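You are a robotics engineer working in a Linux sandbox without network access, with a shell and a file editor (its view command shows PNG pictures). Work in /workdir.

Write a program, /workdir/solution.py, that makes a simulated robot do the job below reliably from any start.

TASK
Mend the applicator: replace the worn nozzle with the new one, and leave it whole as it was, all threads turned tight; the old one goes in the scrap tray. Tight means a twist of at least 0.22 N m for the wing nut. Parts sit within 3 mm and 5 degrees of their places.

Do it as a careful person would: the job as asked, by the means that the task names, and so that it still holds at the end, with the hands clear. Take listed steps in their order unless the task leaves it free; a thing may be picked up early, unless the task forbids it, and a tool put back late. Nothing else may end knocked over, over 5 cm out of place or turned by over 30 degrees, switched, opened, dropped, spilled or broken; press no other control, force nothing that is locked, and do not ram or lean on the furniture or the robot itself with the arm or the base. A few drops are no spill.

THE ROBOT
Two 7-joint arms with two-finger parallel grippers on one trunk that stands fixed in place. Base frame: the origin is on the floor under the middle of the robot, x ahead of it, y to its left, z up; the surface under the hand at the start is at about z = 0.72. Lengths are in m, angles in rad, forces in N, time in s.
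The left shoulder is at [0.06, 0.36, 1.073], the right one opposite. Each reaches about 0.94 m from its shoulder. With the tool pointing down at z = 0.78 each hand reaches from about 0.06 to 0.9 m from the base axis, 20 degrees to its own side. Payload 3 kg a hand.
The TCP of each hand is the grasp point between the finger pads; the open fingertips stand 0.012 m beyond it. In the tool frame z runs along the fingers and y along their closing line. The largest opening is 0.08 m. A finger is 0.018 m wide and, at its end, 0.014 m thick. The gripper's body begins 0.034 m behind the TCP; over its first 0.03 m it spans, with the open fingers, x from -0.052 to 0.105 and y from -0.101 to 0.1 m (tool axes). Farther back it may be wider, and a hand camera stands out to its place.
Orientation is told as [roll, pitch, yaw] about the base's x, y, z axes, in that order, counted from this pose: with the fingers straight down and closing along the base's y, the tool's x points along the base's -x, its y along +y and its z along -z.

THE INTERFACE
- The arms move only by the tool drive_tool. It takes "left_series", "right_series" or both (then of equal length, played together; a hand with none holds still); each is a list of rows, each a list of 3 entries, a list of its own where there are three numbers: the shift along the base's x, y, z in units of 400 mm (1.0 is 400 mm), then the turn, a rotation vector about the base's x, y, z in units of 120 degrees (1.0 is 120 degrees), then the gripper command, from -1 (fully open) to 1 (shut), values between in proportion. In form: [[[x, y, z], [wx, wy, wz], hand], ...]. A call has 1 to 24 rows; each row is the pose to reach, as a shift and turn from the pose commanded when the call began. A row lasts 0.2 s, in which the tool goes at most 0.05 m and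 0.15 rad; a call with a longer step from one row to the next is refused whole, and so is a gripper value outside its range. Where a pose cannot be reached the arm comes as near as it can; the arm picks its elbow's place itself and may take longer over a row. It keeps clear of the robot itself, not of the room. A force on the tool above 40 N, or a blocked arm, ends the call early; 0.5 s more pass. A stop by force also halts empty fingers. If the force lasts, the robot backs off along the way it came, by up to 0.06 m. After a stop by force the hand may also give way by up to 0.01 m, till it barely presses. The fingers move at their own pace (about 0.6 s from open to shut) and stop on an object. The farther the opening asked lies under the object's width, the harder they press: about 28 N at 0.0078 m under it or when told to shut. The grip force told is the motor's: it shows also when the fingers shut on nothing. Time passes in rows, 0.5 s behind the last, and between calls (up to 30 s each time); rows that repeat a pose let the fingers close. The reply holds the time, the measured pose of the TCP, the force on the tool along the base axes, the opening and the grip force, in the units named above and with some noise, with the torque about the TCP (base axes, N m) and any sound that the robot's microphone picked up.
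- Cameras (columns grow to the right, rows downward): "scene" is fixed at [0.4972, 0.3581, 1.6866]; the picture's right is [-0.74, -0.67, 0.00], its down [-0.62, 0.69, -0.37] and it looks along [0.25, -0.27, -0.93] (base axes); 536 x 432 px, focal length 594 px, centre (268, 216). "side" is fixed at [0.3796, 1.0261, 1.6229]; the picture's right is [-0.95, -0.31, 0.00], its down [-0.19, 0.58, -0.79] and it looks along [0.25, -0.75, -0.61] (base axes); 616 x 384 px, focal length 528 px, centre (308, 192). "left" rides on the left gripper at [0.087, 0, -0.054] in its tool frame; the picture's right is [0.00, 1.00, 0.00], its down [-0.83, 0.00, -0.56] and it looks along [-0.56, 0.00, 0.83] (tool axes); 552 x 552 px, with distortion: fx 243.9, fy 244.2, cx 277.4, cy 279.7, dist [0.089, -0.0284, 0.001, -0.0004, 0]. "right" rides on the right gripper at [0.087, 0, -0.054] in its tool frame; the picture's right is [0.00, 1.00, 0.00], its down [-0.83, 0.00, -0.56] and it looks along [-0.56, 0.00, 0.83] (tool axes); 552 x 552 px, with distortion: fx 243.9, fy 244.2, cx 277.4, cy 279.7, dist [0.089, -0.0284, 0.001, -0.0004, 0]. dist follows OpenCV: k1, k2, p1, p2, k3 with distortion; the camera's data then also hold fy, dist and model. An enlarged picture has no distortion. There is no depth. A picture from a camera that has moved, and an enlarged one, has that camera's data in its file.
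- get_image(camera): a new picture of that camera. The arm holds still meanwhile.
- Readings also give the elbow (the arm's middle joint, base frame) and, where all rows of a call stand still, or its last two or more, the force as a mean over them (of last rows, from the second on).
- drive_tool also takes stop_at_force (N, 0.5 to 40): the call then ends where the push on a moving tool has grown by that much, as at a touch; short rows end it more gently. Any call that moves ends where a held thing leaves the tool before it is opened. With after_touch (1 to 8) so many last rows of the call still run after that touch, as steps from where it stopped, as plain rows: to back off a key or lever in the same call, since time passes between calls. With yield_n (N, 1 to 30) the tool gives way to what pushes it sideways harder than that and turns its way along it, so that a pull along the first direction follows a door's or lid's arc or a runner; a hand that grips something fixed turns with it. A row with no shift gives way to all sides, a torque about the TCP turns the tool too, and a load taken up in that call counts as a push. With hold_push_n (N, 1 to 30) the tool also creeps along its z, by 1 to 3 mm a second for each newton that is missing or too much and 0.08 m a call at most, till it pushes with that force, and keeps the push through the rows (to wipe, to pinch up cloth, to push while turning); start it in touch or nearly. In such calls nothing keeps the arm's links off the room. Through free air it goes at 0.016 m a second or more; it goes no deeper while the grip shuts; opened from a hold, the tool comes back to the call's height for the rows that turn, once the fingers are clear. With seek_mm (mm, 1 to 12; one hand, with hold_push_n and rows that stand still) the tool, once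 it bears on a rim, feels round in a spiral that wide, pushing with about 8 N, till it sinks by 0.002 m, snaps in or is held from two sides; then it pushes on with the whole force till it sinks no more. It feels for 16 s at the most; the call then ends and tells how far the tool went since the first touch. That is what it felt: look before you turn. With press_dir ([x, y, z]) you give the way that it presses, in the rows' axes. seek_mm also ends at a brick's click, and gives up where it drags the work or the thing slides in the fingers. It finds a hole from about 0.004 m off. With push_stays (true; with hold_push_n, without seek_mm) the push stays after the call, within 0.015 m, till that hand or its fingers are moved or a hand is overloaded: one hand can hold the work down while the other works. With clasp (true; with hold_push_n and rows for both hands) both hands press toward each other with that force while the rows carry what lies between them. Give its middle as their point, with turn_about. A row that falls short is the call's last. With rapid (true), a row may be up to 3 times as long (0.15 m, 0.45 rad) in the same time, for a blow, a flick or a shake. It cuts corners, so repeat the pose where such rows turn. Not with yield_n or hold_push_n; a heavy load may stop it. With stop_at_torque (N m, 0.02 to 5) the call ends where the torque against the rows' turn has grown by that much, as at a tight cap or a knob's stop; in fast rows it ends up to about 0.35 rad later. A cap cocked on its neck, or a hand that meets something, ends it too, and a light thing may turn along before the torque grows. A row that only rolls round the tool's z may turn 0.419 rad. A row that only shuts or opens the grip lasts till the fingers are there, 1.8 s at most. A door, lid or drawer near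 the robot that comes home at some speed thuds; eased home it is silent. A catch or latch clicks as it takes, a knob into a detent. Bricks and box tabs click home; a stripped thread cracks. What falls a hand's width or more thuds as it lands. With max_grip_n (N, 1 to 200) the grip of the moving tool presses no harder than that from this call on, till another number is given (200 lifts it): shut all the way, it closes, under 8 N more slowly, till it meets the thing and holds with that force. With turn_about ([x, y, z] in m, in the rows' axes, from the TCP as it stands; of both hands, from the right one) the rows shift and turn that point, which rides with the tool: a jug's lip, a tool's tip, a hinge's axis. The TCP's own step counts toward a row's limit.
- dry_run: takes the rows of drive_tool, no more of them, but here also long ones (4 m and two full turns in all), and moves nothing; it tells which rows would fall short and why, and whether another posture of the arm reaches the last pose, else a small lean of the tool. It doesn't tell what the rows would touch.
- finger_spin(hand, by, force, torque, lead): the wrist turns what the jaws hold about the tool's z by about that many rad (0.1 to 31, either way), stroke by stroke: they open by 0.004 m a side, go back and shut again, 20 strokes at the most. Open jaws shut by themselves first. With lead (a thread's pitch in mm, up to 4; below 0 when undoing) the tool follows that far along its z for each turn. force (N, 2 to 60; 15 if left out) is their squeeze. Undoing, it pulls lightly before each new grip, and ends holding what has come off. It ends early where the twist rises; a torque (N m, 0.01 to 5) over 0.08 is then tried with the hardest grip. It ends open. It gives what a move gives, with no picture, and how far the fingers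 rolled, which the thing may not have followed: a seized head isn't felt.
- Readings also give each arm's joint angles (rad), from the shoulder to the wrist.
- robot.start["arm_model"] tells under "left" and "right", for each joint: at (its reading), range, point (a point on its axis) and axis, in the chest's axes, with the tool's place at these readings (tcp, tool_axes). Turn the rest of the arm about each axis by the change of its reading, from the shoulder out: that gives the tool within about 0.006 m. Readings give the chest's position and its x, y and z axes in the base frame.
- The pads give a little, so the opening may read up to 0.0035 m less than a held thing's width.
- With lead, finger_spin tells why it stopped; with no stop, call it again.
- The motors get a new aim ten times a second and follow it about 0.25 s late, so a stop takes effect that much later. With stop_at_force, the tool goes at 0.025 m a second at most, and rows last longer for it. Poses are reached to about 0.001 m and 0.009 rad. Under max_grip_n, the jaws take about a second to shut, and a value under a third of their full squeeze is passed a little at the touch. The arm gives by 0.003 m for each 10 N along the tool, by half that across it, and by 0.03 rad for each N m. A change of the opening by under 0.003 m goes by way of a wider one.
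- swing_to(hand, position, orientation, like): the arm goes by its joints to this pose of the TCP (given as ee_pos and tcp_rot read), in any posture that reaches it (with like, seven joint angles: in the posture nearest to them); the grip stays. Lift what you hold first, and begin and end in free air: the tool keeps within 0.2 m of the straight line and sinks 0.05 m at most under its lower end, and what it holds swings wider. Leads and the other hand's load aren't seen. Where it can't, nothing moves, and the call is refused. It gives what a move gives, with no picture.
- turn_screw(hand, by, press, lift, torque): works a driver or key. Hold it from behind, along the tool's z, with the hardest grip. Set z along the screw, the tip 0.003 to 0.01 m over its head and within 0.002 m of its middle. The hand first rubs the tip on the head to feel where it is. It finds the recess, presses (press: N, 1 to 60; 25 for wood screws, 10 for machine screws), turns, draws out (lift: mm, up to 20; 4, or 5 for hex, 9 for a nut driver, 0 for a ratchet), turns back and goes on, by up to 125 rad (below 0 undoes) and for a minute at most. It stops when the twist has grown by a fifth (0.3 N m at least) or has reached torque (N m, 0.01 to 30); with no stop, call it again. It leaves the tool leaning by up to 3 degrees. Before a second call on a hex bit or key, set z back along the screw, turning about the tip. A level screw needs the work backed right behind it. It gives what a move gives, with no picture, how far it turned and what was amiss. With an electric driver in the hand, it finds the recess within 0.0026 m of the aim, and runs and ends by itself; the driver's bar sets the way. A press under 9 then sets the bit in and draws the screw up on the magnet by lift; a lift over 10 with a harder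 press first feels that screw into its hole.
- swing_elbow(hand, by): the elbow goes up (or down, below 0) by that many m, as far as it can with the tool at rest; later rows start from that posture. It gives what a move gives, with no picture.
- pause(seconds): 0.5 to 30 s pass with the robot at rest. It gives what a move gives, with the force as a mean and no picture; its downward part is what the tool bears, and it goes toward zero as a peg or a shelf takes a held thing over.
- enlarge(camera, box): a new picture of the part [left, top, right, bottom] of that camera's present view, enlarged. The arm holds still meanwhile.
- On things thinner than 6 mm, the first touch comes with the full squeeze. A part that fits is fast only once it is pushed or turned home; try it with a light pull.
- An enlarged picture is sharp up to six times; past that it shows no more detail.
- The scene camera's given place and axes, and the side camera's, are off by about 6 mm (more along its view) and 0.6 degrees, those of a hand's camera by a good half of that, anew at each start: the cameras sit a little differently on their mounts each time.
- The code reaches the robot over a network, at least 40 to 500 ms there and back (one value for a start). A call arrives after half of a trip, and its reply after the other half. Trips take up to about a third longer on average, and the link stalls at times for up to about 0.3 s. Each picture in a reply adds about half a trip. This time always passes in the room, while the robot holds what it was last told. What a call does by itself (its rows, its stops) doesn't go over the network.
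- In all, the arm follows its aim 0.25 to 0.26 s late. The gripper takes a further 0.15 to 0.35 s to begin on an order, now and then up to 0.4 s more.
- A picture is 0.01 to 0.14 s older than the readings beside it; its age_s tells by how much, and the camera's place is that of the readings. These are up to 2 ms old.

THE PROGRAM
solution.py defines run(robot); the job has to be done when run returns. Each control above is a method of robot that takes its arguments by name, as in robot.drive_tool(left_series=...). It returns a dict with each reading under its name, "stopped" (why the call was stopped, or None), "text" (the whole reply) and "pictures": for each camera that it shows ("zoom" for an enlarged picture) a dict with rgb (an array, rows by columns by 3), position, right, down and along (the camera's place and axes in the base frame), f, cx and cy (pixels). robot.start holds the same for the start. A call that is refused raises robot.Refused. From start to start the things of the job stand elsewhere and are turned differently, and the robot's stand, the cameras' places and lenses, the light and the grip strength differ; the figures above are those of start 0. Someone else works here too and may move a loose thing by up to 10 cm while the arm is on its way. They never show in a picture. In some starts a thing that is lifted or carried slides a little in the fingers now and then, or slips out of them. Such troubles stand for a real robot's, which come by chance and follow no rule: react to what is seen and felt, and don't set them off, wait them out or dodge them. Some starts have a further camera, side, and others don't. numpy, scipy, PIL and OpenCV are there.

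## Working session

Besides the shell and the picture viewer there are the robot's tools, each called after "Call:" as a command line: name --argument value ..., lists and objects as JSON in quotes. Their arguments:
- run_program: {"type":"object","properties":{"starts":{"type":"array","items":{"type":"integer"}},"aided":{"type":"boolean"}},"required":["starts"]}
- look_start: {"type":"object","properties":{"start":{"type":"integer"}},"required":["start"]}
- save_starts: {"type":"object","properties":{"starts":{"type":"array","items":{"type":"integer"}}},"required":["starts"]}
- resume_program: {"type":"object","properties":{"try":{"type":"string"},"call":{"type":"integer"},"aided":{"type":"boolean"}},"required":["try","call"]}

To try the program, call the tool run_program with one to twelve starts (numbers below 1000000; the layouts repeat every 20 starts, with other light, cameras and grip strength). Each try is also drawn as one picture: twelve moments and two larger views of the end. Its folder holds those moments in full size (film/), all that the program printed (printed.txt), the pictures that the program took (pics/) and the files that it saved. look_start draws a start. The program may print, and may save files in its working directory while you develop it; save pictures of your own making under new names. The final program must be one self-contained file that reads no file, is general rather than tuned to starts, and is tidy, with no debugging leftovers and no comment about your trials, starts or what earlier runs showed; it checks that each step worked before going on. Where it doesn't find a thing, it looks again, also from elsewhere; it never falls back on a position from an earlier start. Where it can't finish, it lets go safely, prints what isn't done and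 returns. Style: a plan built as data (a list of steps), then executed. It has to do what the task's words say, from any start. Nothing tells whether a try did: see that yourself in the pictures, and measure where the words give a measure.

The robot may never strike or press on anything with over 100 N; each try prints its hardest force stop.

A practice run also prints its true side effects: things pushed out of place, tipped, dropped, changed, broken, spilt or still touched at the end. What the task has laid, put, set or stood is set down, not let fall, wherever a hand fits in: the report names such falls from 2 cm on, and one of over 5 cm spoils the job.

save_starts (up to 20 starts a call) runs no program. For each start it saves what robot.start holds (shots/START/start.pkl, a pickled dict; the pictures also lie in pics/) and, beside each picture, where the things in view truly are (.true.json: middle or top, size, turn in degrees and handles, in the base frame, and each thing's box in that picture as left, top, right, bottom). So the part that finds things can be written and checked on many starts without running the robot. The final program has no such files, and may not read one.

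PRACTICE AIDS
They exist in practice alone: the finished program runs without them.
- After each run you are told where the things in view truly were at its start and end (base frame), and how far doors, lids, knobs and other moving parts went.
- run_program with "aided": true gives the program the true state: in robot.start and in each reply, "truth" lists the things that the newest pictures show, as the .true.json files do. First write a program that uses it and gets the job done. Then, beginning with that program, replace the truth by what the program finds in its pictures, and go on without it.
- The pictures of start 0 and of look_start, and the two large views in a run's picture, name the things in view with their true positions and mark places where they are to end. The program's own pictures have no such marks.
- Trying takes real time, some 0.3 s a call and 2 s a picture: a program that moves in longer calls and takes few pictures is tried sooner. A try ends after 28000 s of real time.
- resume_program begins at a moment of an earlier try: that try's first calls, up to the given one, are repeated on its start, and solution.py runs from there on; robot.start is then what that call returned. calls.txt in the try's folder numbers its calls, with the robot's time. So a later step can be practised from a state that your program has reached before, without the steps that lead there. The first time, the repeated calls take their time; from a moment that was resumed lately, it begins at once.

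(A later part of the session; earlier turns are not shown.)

Call:
run_program --starts '[32,33,34,35,36,37,38,39,41,46,47,51]' --aided true

```text
start 32: the program ran to its end; ended at 900 s after 235 calls; force stops 0; side effects: none; picture: runs/031_start32/film.png
truly, at the start (base frame, m): new nozzle middle [0.609, 0.123, 0.75], turned 159.0 degrees; clamp plate middle [0.735, 0.2, 0.794], turned -90.0 degrees; wing nut middle [0.735, 0.256, 0.813], turned -90.0 degrees; wing nut middle [0.735, 0.144, 0.813], turned -90.0 degrees; worn nozzle middle [0.735, 0.2, 0.803], turned -90.0 degrees; scrap top [0.67, -0.148, 0.724], turned -94.0 degrees; scrap tray middle [0.67, -0.148, 0.735], turned -94.0 degrees; green plug middle [0.621, 0.345, 0.727], turned 1.0 degrees; blue plug middle [0.657, 0.405, 0.727], turned 1.0 degrees; red plug middle [0.693, 0.345, 0.727], turned 1.0 degrees; white plug middle [0.729, 0.405, 0.727], turned 1.0 degrees
truly, at the end (base frame, m): new nozzle middle [0.609, 0.123, 0.75], turned 159.0 degrees; clamp plate middle [0.735, 0.2, 0.794], turned -90.0 degrees; wing nut middle [0.562, -0.021, 0.739], turned 55.0 degrees; wing nut middle [0.735, 0.144, 0.813], turned -90.0 degrees; worn nozzle middle [0.735, 0.2, 0.804], turned -90.0 degrees; scrap top [0.67, -0.148, 0.724], turned -94.0 degrees; white plug middle [0.729, 0.405, 0.727], turned 1.0 degrees; red plug middle [0.693, 0.345, 0.727], turned 1.0 degrees; blue plug middle [0.657, 0.405, 0.727], turned 1.0 degrees; green plug middle [0.621, 0.345, 0.727], turned 1.0 degrees; wiring chart middle [1.064, 0.6, 0.853], turned -90.0 degrees; applicator leaflet middle [1.013, 0.153, 0.853], turned -84.0 degrees
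aside: a move was stopped (the held thing left the tool; the commanded pose is now the measured one)
the left nut slipped out of the fingers
ENDED Budget()

start 33: the program ran to its end; ended at 713 s after 205 calls; force stops 0; side effects: nz nut1 on the floor; picture: runs/031_start33/film.png
truly, at the start (base frame, m): new nozzle middle [0.863, 0.16, 0.75], turned -174.0 degrees; clamp plate middle [0.735, 0.15, 0.794], turned -90.0 degrees; wing nut middle [0.735, 0.206, 0.813], turned -90.0 degrees; wing nut middle [0.735, 0.094, 0.813], turned -90.0 degrees; worn nozzle middle [0.735, 0.15, 0.803], turned -90.0 degrees; scrap top [0.67, -0.077, 0.724], turned -10.0 degrees; green plug middle [0.621, 0.295, 0.727], turned 1.0 degrees; blue plug middle [0.657, 0.355, 0.727], turned 1.0 degrees; red plug middle [0.693, 0.295, 0.727], turned 1.0 degrees; white plug middle [0.729, 0.355, 0.727], turned 1.0 degrees; scrap tray middle [0.67, -0.077, 0.735], turned -10.0 degrees
truly, at the end (base frame, m): new nozzle middle [0.863, 0.16, 0.75], turned -174.0 degrees; clamp plate middle [0.735, 0.15, 0.794], turned -90.0 degrees; wing nut middle [-0.03, -0.559, 0.009], turned -167.0 degrees; wing nut middle [0.735, 0.094, 0.813], turned -90.0 degrees; worn nozzle middle [0.735, 0.15, 0.804], turned -90.0 degrees; scrap top [0.67, -0.077, 0.724], turned -10.0 degrees; scrap tray middle [0.67, -0.077, 0.735], turned -10.0 degrees; red plug middle [0.693, 0.295, 0.727], turned 1.0 degrees; green plug middle [0.621, 0.295, 0.727], turned 1.0 degrees; applicator leaflet middle [1.041, 0.104, 0.853], turned -90.0 degrees; blue plug middle [0.657, 0.355, 0.727], turned 1.0 degrees; white plug middle [0.729, 0.355, 0.727], turned 1.0 degrees
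aside: a move was stopped (the held thing left the tool; the commanded pose is now the measured one)
the left nut slipped out of the fingers
aside: the left nut is nowhere to be seen
ENDED Budget()

start 34: the program ran to its end; ended at 786 s after 227 calls; force stops 0; side effects: none; picture: runs/031_start34/film.png
truly, at the start (base frame, m): new nozzle middle [0.631, -0.008, 0.75], turned -44.0 degrees; clamp plate middle [0.735, 0.2, 0.794], turned -90.0 degrees; wing nut middle [0.735, 0.256, 0.813], turned -90.0 degrees; wing nut middle [0.735, 0.144, 0.813], turned -90.0 degrees; worn nozzle middle [0.735, 0.2, 0.803], turned -90.0 degrees; scrap top [0.822, -0.072, 0.724], turned -78.0 degrees; green plug middle [0.621, 0.345, 0.727], turned 1.0 degrees; scrap tray middle [0.822, -0.072, 0.735], turned -78.0 degrees; blue plug middle [0.657, 0.405, 0.727], turned 1.0 degrees; red plug middle [0.693, 0.345, 0.727], turned 1.0 degrees
truly, at the end (base frame, m): new nozzle middle [0.631, -0.008, 0.75], turned -44.0 degrees; clamp plate middle [0.735, 0.2, 0.794], turned -90.0 degrees; wing nut middle [0.646, 0.137, 0.739], turned 133.0 degrees; wing nut middle [0.735, 0.144, 0.813], turned -90.0 degrees; worn nozzle middle [0.735, 0.2, 0.804], turned -90.0 degrees; scrap top [0.822, -0.072, 0.724], turned -78.0 degrees; green plug middle [0.621, 0.345, 0.727], turned 1.0 degrees; red plug middle [0.693, 0.345, 0.727], turned 1.0 degrees; scrap tray middle [0.822, -0.072, 0.735], turned -78.0 degrees; blue plug middle [0.657, 0.405, 0.727], turned 1.0 degrees; white plug middle [0.729, 0.405, 0.727], turned 1.0 degrees; applicator leaflet middle [1.053, 0.151, 0.853], turned -84.0 degrees
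aside: a move was stopped (the held thing left the tool; the commanded pose is now the measured one)
the left nut slipped out of the fingers
aside: the left nut is nowhere to be seen
ENDED Budget()

start 35: the program ran to its end; ended at 760 s after 237 calls; force stops 1, the hardest at 40 N; side effects: none; picture: runs/031_start35/film.png
truly, at the start (base frame, m): new nozzle middle [0.668, 0.155, 0.75], turned 8.0 degrees; clamp plate middle [0.735, 0.15, 0.794], turned -90.0 degrees; wing nut middle [0.735, 0.206, 0.813], turned -90.0 degrees; wing nut middle [0.735, 0.094, 0.813], turned -90.0 degrees; worn nozzle middle [0.735, 0.15, 0.803], turned -90.0 degrees; scrap top [0.677, -0.004, 0.724], turned 116.0 degrees; green plug middle [0.621, 0.295, 0.727], turned 1.0 degrees; scrap tray middle [0.677, -0.004, 0.735], turned 116.0 degrees; blue plug middle [0.657, 0.355, 0.727], turned 1.0 degrees; red plug middle [0.693, 0.295, 0.727], turned 1.0 degrees; white plug middle [0.729, 0.355, 0.727], turned 1.0 degrees
truly, at the end (base frame, m): new nozzle middle [0.673, 0.158, 0.75], turned 3.0 degrees; clamp plate middle [0.735, 0.15, 0.794], turned -90.0 degrees; wing nut middle [0.174, 0.053, 0.055], turned 107.0 degrees; wing nut middle [0.735, 0.094, 0.813], turned -90.0 degrees; worn nozzle middle [0.735, 0.15, 0.804], turned -90.0 degrees; scrap top [0.677, -0.004, 0.724], turned 116.0 degrees; applicator leaflet middle [0.937, 0.037, 0.853], turned -81.0 degrees; scrap tray middle [0.677, -0.004, 0.735], turned 116.0 degrees; red plug middle [0.693, 0.295, 0.727], turned 1.0 degrees; green plug middle [0.621, 0.295, 0.727], turned 1.0 degrees; white plug middle [0.729, 0.355, 0.727], turned 1.0 degrees; blue plug middle [0.657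, 0.355, 0.727], turned 1.0 degrees
aside: a move was stopped (the held thing left the tool; the commanded pose is now the measured one)
the left nut slipped out of the fingers
aside: a move was stopped (stopped in row 5 (left hand): the force on the tool passed its limit at 40 N (the readings are from after the stop); the commanded pose is now the measured one)
aside True 121
back: a move was stopped (the held thing left the tool; the commanded pose is now the measured one)
the left nut slipped out of the fingers
back: the left nut is nowhere to be seen
ENDED Budget()

start 36: the program ran to its end; ended at 759 s after 327 calls; force stops 1, the hardest at 50 N; side effects: none; picture: runs/031_start36/film.png
truly, at the start (base frame, m): new nozzle middle [0.792, -0.027, 0.75], turned -123.0 degrees; clamp plate middle [0.735, 0.2, 0.794], turned -90.0 degrees; wing nut middle [0.735, 0.256, 0.813], turned -90.0 degrees; wing nut middle [0.735, 0.144, 0.813], turned -90.0 degrees; worn nozzle middle [0.735, 0.2, 0.803], turned -90.0 degrees; scrap top [0.64, -0.127, 0.724], turned -78.0 degrees; scrap tray middle [0.64, -0.127, 0.735], turned -78.0 degrees; green plug middle [0.621, 0.345, 0.727], turned 1.0 degrees; blue plug middle [0.657, 0.405, 0.727], turned 1.0 degrees; red plug middle [0.693, 0.345, 0.727], turned 1.0 degrees; white plug middle [0.729, 0.405, 0.727], turned 1.0 degrees
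truly, at the end (base frame, m): new nozzle middle [0.792, -0.027, 0.75], turned -123.0 degrees; clamp plate middle [0.736, 0.2, 0.794], turned -90.0 degrees; wing nut middle [0.628, 0.199, 0.733], turned 0.0 degrees; wing nut middle [0.735, 0.144, 0.813], turned -90.0 degrees; worn nozzle middle [0.736, 0.2, 0.804], turned -90.0 degrees; scrap top [0.64, -0.127, 0.724], turned -78.0 degrees; green plug middle [0.621, 0.345, 0.727], turned 1.0 degrees; blue plug middle [0.657, 0.405, 0.727], turned 1.0 degrees; red plug middle [0.693, 0.345, 0.727], turned 1.0 degrees; white plug middle [0.729, 0.405, 0.727], turned 1.0 degrees
aside: a move was stopped (the held thing left the tool; the commanded pose is now the measured one)
the left nut slipped out of the fingers
aside True 132
back: a move was stopped (the held thing left the tool; the commanded pose is now the measured one)
the left nut slipped out of the fingers
back True 191
aside: a move was stopped (the held thing left the tool; the commanded pose is now the measured one)
the left nut slipped out of the fingers
aside: a move was stopped (stopped in row 6 (left hand): the force on the tool passed its limit at 50 N (the readings are from after the stop); the commanded pose is now the measured one)
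aside True 237
back: a move was stopped (the held thing left the tool; the commanded pose is now the measured one)
the left nut slipped out of the fingers
back True 317

start 37: the program ran to its end; ended at 728 s after 297 calls; force stops 3, the hardest at 56 N; side effects: none; picture: runs/031_start37/film.png
truly, at the start (base frame, m): new nozzle middle [0.611, 0.075, 0.75], turned -125.0 degrees; clamp plate middle [0.735, 0.2, 0.794], turned -90.0 degrees; wing nut middle [0.735, 0.256, 0.813], turned -90.0 degrees; wing nut middle [0.735, 0.144, 0.813], turned -90.0 degrees; worn nozzle middle [0.735, 0.2, 0.803], turned -90.0 degrees; scrap top [0.715, -0.156, 0.724], turned -90.0 degrees; green plug middle [0.621, 0.345, 0.727], turned 1.0 degrees; blue plug middle [0.657, 0.405, 0.727], turned 1.0 degrees; scrap tray middle [0.715, -0.156, 0.735], turned -90.0 degrees; red plug middle [0.693, 0.345, 0.727], turned 1.0 degrees; white plug middle [0.729, 0.405, 0.727], turned 1.0 degrees
truly, at the end (base frame, m): new nozzle middle [0.611, 0.075, 0.75], turned -125.0 degrees; clamp plate middle [0.735, 0.2, 0.794], turned -89.0 degrees; wing nut middle [0.631, 0.22, 0.733], turned 180.0 degrees; wing nut middle [0.735, 0.144, 0.813], turned -90.0 degrees; worn nozzle middle [0.735, 0.199, 0.804], turned -89.0 degrees; scrap top [0.715, -0.156, 0.724], turned -90.0 degrees; green plug middle [0.621, 0.345, 0.727], turned 1.0 degrees; blue plug middle [0.657, 0.405, 0.727], turned 1.0 degrees; red plug middle [0.693, 0.345, 0.727], turned 1.0 degrees; white plug middle [0.729, 0.405, 0.727], turned 1.0 degrees
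aside: a move was stopped (the held thing left the tool; the commanded pose is now the measured one)
the left nut slipped out of the fingers
aside True 131
back: a move was stopped (the held thing left the tool; the commanded pose is now the measured one)
the left nut slipped out of the fingers
back: a move was stopped (stopped in row 6 (left hand): the force on the tool passed its limit at 56 N (the readings are from after the stop); the commanded pose is now the measured one)
back: a move was stopped (stopped in row 5 (left hand): the force on the tool passed its limit at 40 N (the readings are from after the stop); the commanded pose is now the measured one)
back: a move was stopped (stopped in row 6 (left hand): the force on the tool passed its limit at 50 N (the readings are from after the stop); the commanded pose is now the measured one)
back True 197
aside: a move was stopped (the held thing left the tool; the commanded pose is now the measured one)
the left nut slipped out of the fingers
aside True 233
back: a move was stopped (the held thing left the tool; the commanded pose is now the measured one)
the left nut slipped out of the fingers
back True 287

start 38: the program ran to its end; ended at 553 s after 249 calls; force stops 0; side effects: none; picture: runs/031_start38/film.png
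truly, at the start (base frame, m): new nozzle middle [0.594, -0.059, 0.75], turned -165.0 degrees; clamp plate middle [0.735, 0.2, 0.794], turned -90.0 degrees; wing nut middle [0.735, 0.256, 0.813], turned -90.0 degrees; wing nut middle [0.735, 0.144, 0.813], turned -90.0 degrees; worn nozzle middle [0.735, 0.2, 0.803], turned -90.0 degrees; scrap top [0.745, -0.109, 0.724], turned -80.0 degrees; scrap tray middle [0.745, -0.109, 0.735], turned -80.0 degrees; green plug middle [0.621, 0.345, 0.727], turned 1.0 degrees; blue plug middle [0.657, 0.405, 0.727], turned 1.0 degrees; red plug middle [0.693, 0.345, 0.727], turned 1.0 degrees; white plug middle [0.729, 0.405, 0.727], turned 1.0 degrees
truly, at the end (base frame, m): new nozzle middle [0.594, -0.059, 0.75], turned -165.0 degrees; clamp plate middle [0.735, 0.2, 0.794], turned -90.0 degrees; wing nut middle [0.735, 0.256, 0.813], turned -90.0 degrees; wing nut middle [0.629, 0.2, 0.733], turned 9.0 degrees; worn nozzle middle [0.735, 0.2, 0.803], turned -90.0 degrees; scrap top [0.745, -0.109, 0.724], turned -80.0 degrees; green plug middle [0.621, 0.345, 0.727], turned 1.0 degrees; blue plug middle [0.657, 0.405, 0.727], turned 1.0 degrees; red plug middle [0.693, 0.345, 0.727], turned 1.0 degrees; white plug middle [0.729, 0.405, 0.727], turned 1.0 degrees
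aside: a move was stopped (the held thing left the tool; the commanded pose is now the measured one)
the right nut slipped out of the fingers
aside True 132
back: a move was stopped (the held thing left the tool; the commanded pose is now the measured one)
the right nut slipped out of the fingers
back True 192
aside: a move was stopped (the held thing left the tool; the commanded pose is now the measured one)
the right nut slipped out of the fingers
aside True 229
back True 239

start 39: the program ran to its end; ended at 1518 s after 601 calls; force stops 0; side effects: none; picture: runs/031_start39/film.png
truly, at the start (base frame, m): new nozzle middle [0.638, 0.048, 0.75], turned -44.0 degrees; clamp plate middle [0.735, 0.2, 0.794], turned -90.0 degrees; wing nut middle [0.735, 0.256, 0.813], turned -90.0 degrees; wing nut middle [0.735, 0.144, 0.813], turned -90.0 degrees; worn nozzle middle [0.735, 0.2, 0.803], turned -90.0 degrees; scrap top [0.674, -0.118, 0.724], turned 69.0 degrees; green plug middle [0.621, 0.345, 0.727], turned 1.0 degrees; blue plug middle [0.657, 0.405, 0.727], turned 1.0 degrees; scrap tray middle [0.674, -0.118, 0.735], turned 69.0 degrees; red plug middle [0.693, 0.345, 0.727], turned 1.0 degrees; white plug middle [0.729, 0.405, 0.727], turned 1.0 degrees
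truly, at the end (base frame, m): new nozzle middle [0.624, 0.043, 0.751], turned -34.0 degrees; clamp plate middle [0.735, 0.2, 0.794], turned -90.0 degrees; wing nut middle [0.735, 0.256, 0.813], turned -90.0 degrees; wing nut middle [0.69, -0.02, 0.733], turned 180.0 degrees; worn nozzle middle [0.735, 0.2, 0.803], turned -90.0 degrees; scrap top [0.674, -0.121, 0.724], turned 70.0 degrees; scrap tray middle [0.674, -0.121, 0.735], turned 70.0 degrees; applicator leaflet middle [0.949, 0.092, 0.853], turned -110.0 degrees; red plug middle [0.693, 0.345, 0.727], turned 1.0 degrees; green plug middle [0.621, 0.345, 0.727], turned 1.0 degrees; blue plug middle [0.657, 0.405, 0.727], turned 1.0 degrees; white plug middle [0.729, 0.405, 0.727], turned 1.0 degrees
aside: a move was stopped (the held thing left the tool; the commanded pose is now the measured one)
the right nut slipped out of the fingers
aside: a move was stopped (stopped in row 10 (left hand): the held thing left the tool; the commanded pose is now the measured one)
the right nut slipped out of the fingers
aside: a move was stopped (stopped in row 11 (left hand): the held thing left the tool; the commanded pose is now the measured one)
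the right nut slipped out of the fingers
aside True 247
back: a move was stopped (the held thing left the tool; the commanded pose is now the measured one)
the right nut slipped out of the fingers
back True 286
aside: a move was stopped (the held thing left the tool; the commanded pose is now the measured one)
the right nut slipped out of the fingers
aside True 345
back: a move was stopped (the held thing left the tool; the commanded pose is now the measured one)
the right nut slipped out of the fingers
back: the right nut slipped out of the fingers
back: the right nut cannot be got into a firm grip
ENDED Budget()

start 41: the program ran to its end; ended at 1086 s after 377 calls; force stops 0; side effects: none; picture: runs/031_start41/film.png
truly, at the start (base frame, m): new nozzle middle [0.671, 0.253, 0.75], turned 94.0 degrees; clamp plate middle [0.735, 0.25, 0.794], turned -90.0 degrees; wing nut middle [0.735, 0.306, 0.813], turned -90.0 degrees; wing nut middle [0.735, 0.194, 0.813], turned -90.0 degrees; worn nozzle middle [0.735, 0.25, 0.803], turned -90.0 degrees; scrap top [0.718, -0.012, 0.724], turned -116.0 degrees; green plug middle [0.621, 0.395, 0.727], turned 1.0 degrees; scrap tray middle [0.718, -0.012, 0.735], turned -116.0 degrees; blue plug middle [0.657, 0.455, 0.727], turned 1.0 degrees; red plug middle [0.693, 0.395, 0.727], turned 1.0 degrees; white plug middle [0.729, 0.455, 0.727], turned 1.0 degrees
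truly, at the end (base frame, m): new nozzle middle [0.671, 0.253, 0.75], turned 94.0 degrees; clamp plate middle [0.735, 0.25, 0.794], turned -90.0 degrees; wing nut middle [0.735, 0.306, 0.813], turned -90.0 degrees; wing nut middle [0.569, -0.004, 0.733], turned 12.0 degrees; worn nozzle middle [0.735, 0.25, 0.803], turned -90.0 degrees; scrap top [0.582, 0.064, 0.724], turned 87.0 degrees; white plug middle [0.729, 0.455, 0.727], turned 1.0 degrees; red plug middle [0.693, 0.395, 0.727], turned 1.0 degrees; blue plug middle [0.657, 0.455, 0.727], turned 1.0 degrees; green plug middle [0.621, 0.395, 0.727], turned 1.0 degrees; applicator leaflet middle [0.956, 0.127, 0.853], turned -99.0 degrees; wiring chart middle [1.064, 0.65, 0.853], turned -90.0 degrees; scrap tray middle [0.582, 0.064, 0.735], turned 87.0 degrees
aside: a move was stopped (the held thing left the tool; the commanded pose is now the measured one)
the right nut slipped out of the fingers
aside True 219
back: a move was stopped (the held thing left the tool; the commanded pose is now the measured one)
the right nut slipped out of the fingers
back True 257
aside: a move was stopped (the held thing left the tool; the commanded pose is now the measured one)
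the right nut slipped out of the fingers
ENDED Budget()

start 46: the program ran to its end; ended at 755 s after 206 calls; force stops 0; side effects: nz nut1 on the floor; picture: runs/031_start46/film.png
truly, at the start (base frame, m): new nozzle middle [0.656, 0.097, 0.75], turned 133.0 degrees; clamp plate middle [0.735, 0.15, 0.794], turned -90.0 degrees; wing nut middle [0.735, 0.206, 0.813], turned -90.0 degrees; wing nut middle [0.735, 0.094, 0.813], turned -90.0 degrees; worn nozzle middle [0.735, 0.15, 0.803], turned -90.0 degrees; scrap top [0.748, -0.143, 0.724], turned -132.0 degrees; green plug middle [0.621, 0.295, 0.727], turned 1.0 degrees; blue plug middle [0.657, 0.355, 0.727], turned 1.0 degrees; red plug middle [0.693, 0.295, 0.727], turned 1.0 degrees; white plug middle [0.729, 0.355, 0.727], turned 1.0 degrees; scrap tray middle [0.748, -0.143, 0.735], turned -132.0 degrees
truly, at the end (base frame, m): new nozzle middle [0.656, 0.097, 0.75], turned 133.0 degrees; clamp plate middle [0.735, 0.15, 0.794], turned -90.0 degrees; wing nut middle [0.05, -0.306, 0.009], turned -77.0 degrees; wing nut middle [0.735, 0.094, 0.813], turned -90.0 degrees; worn nozzle middle [0.735, 0.15, 0.804], turned -90.0 degrees; scrap top [0.748, -0.143, 0.724], turned -132.0 degrees; applicator leaflet middle [0.987, 0.011, 0.853], turned -79.0 degrees; scrap tray middle [0.748, -0.143, 0.735], turned -132.0 degrees; red plug middle [0.693, 0.295, 0.727], turned 1.0 degrees; green plug middle [0.621, 0.295, 0.727], turned 1.0 degrees; white plug middle [0.729, 0.355, 0.727], turned 1.0 degrees; blue plug middle [0.657, 0.355, 0.727], turned 1.0 degrees
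aside: a move was stopped (the held thing left the tool; the commanded pose is now the measured one)
the left nut slipped out of the fingers
aside: the left nut is nowhere to be seen
ENDED Budget()

start 47: the program ran to its end; ended at 699 s after 205 calls; force stops 0; side effects: nz nut1 on the floor; picture: runs/031_start47/film.png
truly, at the start (base frame, m): new nozzle middle [0.609, 0.202, 0.75], turned 147.0 degrees; clamp plate middle [0.735, 0.15, 0.794], turned -90.0 degrees; wing nut middle [0.735, 0.206, 0.813], turned -90.0 degrees; wing nut middle [0.735, 0.094, 0.813], turned -90.0 degrees; worn nozzle middle [0.735, 0.15, 0.803], turned -90.0 degrees; scrap top [0.707, -0.003, 0.724], turned 63.0 degrees; green plug middle [0.621, 0.295, 0.727], turned 1.0 degrees; scrap tray middle [0.707, -0.003, 0.735], turned 63.0 degrees; blue plug middle [0.657, 0.355, 0.727], turned 1.0 degrees
truly, at the end (base frame, m): new nozzle middle [0.609, 0.202, 0.75], turned 147.0 degrees; clamp plate middle [0.735, 0.15, 0.794], turned -90.0 degrees; wing nut middle [0.359, 0.093, 0.009], turned -57.0 degrees; wing nut middle [0.735, 0.094, 0.813], turned -90.0 degrees; worn nozzle middle [0.735, 0.15, 0.804], turned -90.0 degrees; scrap top [0.707, -0.003, 0.724], turned 63.0 degrees; white plug middle [0.729, 0.355, 0.727], turned 1.0 degrees; red plug middle [0.693, 0.295, 0.727], turned 1.0 degrees; blue plug middle [0.657, 0.355, 0.727], turned 1.0 degrees; green plug middle [0.621, 0.295, 0.727], turned 1.0 degrees; applicator leaflet middle [0.966, 0.017, 0.853], turned -89.0 degrees; scrap tray middle [0.707, -0.003, 0.735], turned 63.0 degrees; wiring chart middle [1.064, 0.55, 0.853], turned -90.0 degrees
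aside: a move was stopped (the held thing left the tool; the commanded pose is now the measured one)
the left nut slipped out of the fingers
aside: the left nut is nowhere to be seen
ENDED Budget()

start 51: the program ran to its end; ended at 687 s after 298 calls; force stops 0; side effects: none; picture: runs/031_start51/film.png
truly, at the start (base frame, m): new nozzle middle [0.821, 0.103, 0.75], turned -131.0 degrees; clamp plate middle [0.735, 0.15, 0.794], turned -90.0 degrees; wing nut middle [0.735, 0.206, 0.813], turned -90.0 degrees; wing nut middle [0.735, 0.094, 0.813], turned -90.0 degrees; worn nozzle middle [0.735, 0.15, 0.803], turned -90.0 degrees; scrap top [0.663, 0.024, 0.724], turned 62.0 degrees; green plug middle [0.621, 0.295, 0.727], turned 1.0 degrees; blue plug middle [0.657, 0.355, 0.727], turned 1.0 degrees; red plug middle [0.693, 0.295, 0.727], turned 1.0 degrees; scrap tray middle [0.663, 0.024, 0.735], turned 62.0 degrees; white plug middle [0.729, 0.355, 0.727], turned 1.0 degrees
truly, at the end (base frame, m): new nozzle middle [0.821, 0.103, 0.75], turned -131.0 degrees; clamp plate middle [0.735, 0.15, 0.794], turned -90.0 degrees; wing nut middle [0.61, 0.18, 0.733], turned 0.0 degrees; wing nut middle [0.735, 0.094, 0.813], turned -90.0 degrees; worn nozzle middle [0.735, 0.15, 0.804], turned -90.0 degrees; scrap top [0.663, 0.024, 0.724], turned 62.0 degrees; green plug middle [0.621, 0.295, 0.727], turned 1.0 degrees; blue plug middle [0.657, 0.355, 0.727], turned 1.0 degrees; red plug middle [0.693, 0.295, 0.727], turned 1.0 degrees; white plug middle [0.729, 0.355, 0.727], turned 1.0 degrees; scrap tray middle [0.663, 0.024, 0.735], turned 62.0 degrees
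aside: a move was stopped (the held thing left the tool; the commanded pose is now the measured one)
the left nut slipped out of the fingers
aside True 131
back: a move was stopped (the held thing left the tool; the commanded pose is now the measured one)
the left nut slipped out of the fingers
back True 190
aside: a move was stopped (the held thing left the tool; the commanded pose is now the measured one)
the left nut slipped out of the fingers
aside True 250
back: a move was stopped (the held thing left the tool; the commanded pose is now the measured one)
the left nut slipped out of the fingers
back True 288
```

```bash
cd /workdir; wc -l src/*.py; cat build.sh; cat exp/loop.py; cat ev.sh; cat ed.py
```

```text
  215 src/a_head.py
  320 src/b_vision.py
  141 src/c_bench.py
  165 src/d_arm.py
  518 src/e_job.py
  440 src/f_steps.py
  133 src/z_dev.py
 1932 total
#!/bin/bash
cd /workdir
if [ "$1" = dev ]; then cat src/[a-z]_*.py $2 > solution.py; else cat src/[a-y]_*.py > solution.py; fi
python -c "import ast;ast.parse(open('solution.py').read())" && wc -l solution.py
_left={'n':None}
def DROPS(spy,k):
    rows=k['left_series']
    if _left['n'] is None or len(k)>1 or rows[0][2]<0.9: return None
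    if _left['n']>=len(rows): _left['n']-=len(rows); return None
    at=_left['n']; _left['n']=None
    return at
def EXPERIMENT(job):
    rng=np.random.default_rng(int(abs(SPY.start['right_ee_pos'][0])*1e4))
    for step in PLAN[:3]: carry_out(job,step)
    name=('left nut','right nut')[rng.integers(2)]
    job.unscrew(name); nut=job.parts[name]
    def back(job):
        job.find_nut(name); high=job.stroke_ends(nut)[1]
        if name in job.on_stud: job.unscrew(name); return
        start=job.seats[name][:3,3]+UP*0.024
        places=[(pose(start,high+spin),0.0) for spin in WING_NUT.spins]
        job.take(nut,places)
        if _left.pop('arm',None): _left['n']=int(rng.integers(2,22))
        job.travel(job.aim_to_put(min(places,key=lambda p:abs(job.aim_to_put(p[0]).yaw-high))[0]))
    try:
        for cycle in range(2):
            _left['n']=int(rng.integers(0,14))
            ok=carry_out(job,Step('aside',Job.remove_nut,(name,))); print('aside',ok,SPY.n)
            if not ok: break
            _left['n']=None; _left['arm']=1
            ok=carry_out(job,Step('back',back)); print('back',ok,SPY.n)
            if not ok: break
        _left['n']=None
        job.let_go(); job.withdraw()
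    except (Budget,Trouble) as e: print('ENDED',repr(e))
MAXCPU=420; MAXCALLS=600
#!/bin/bash
# ev.sh run [n] : events without drives
grep -v "  drive\|check_hold  \|picture$\|turn_nut False" runs/$1/log.txt | sed 's/np.float64//g' | cut -c1-${W:-190} | tail -n +${3:-1} | head -${2:-40}
A,B,C,D,E_,F,Z=['src/'+x for x in ('a_head.py','b_vision.py','c_bench.py','d_arm.py','e_job.py','f_steps.py','z_dev.py')]
def sub(f,a,b):
    s=open(f).read(); assert s.count(a)==1,(f,s.count(a),a); open(f,'w').write(s.replace(a,b))
def span(f,a,z,b):
    s=open(f).read(); assert s.count(a)==1,(f,s.count(a),a); i=s.index(a); j=s.index(z,i+len(a)); open(f,'w').write(s[:i]+b+s[j:])
```

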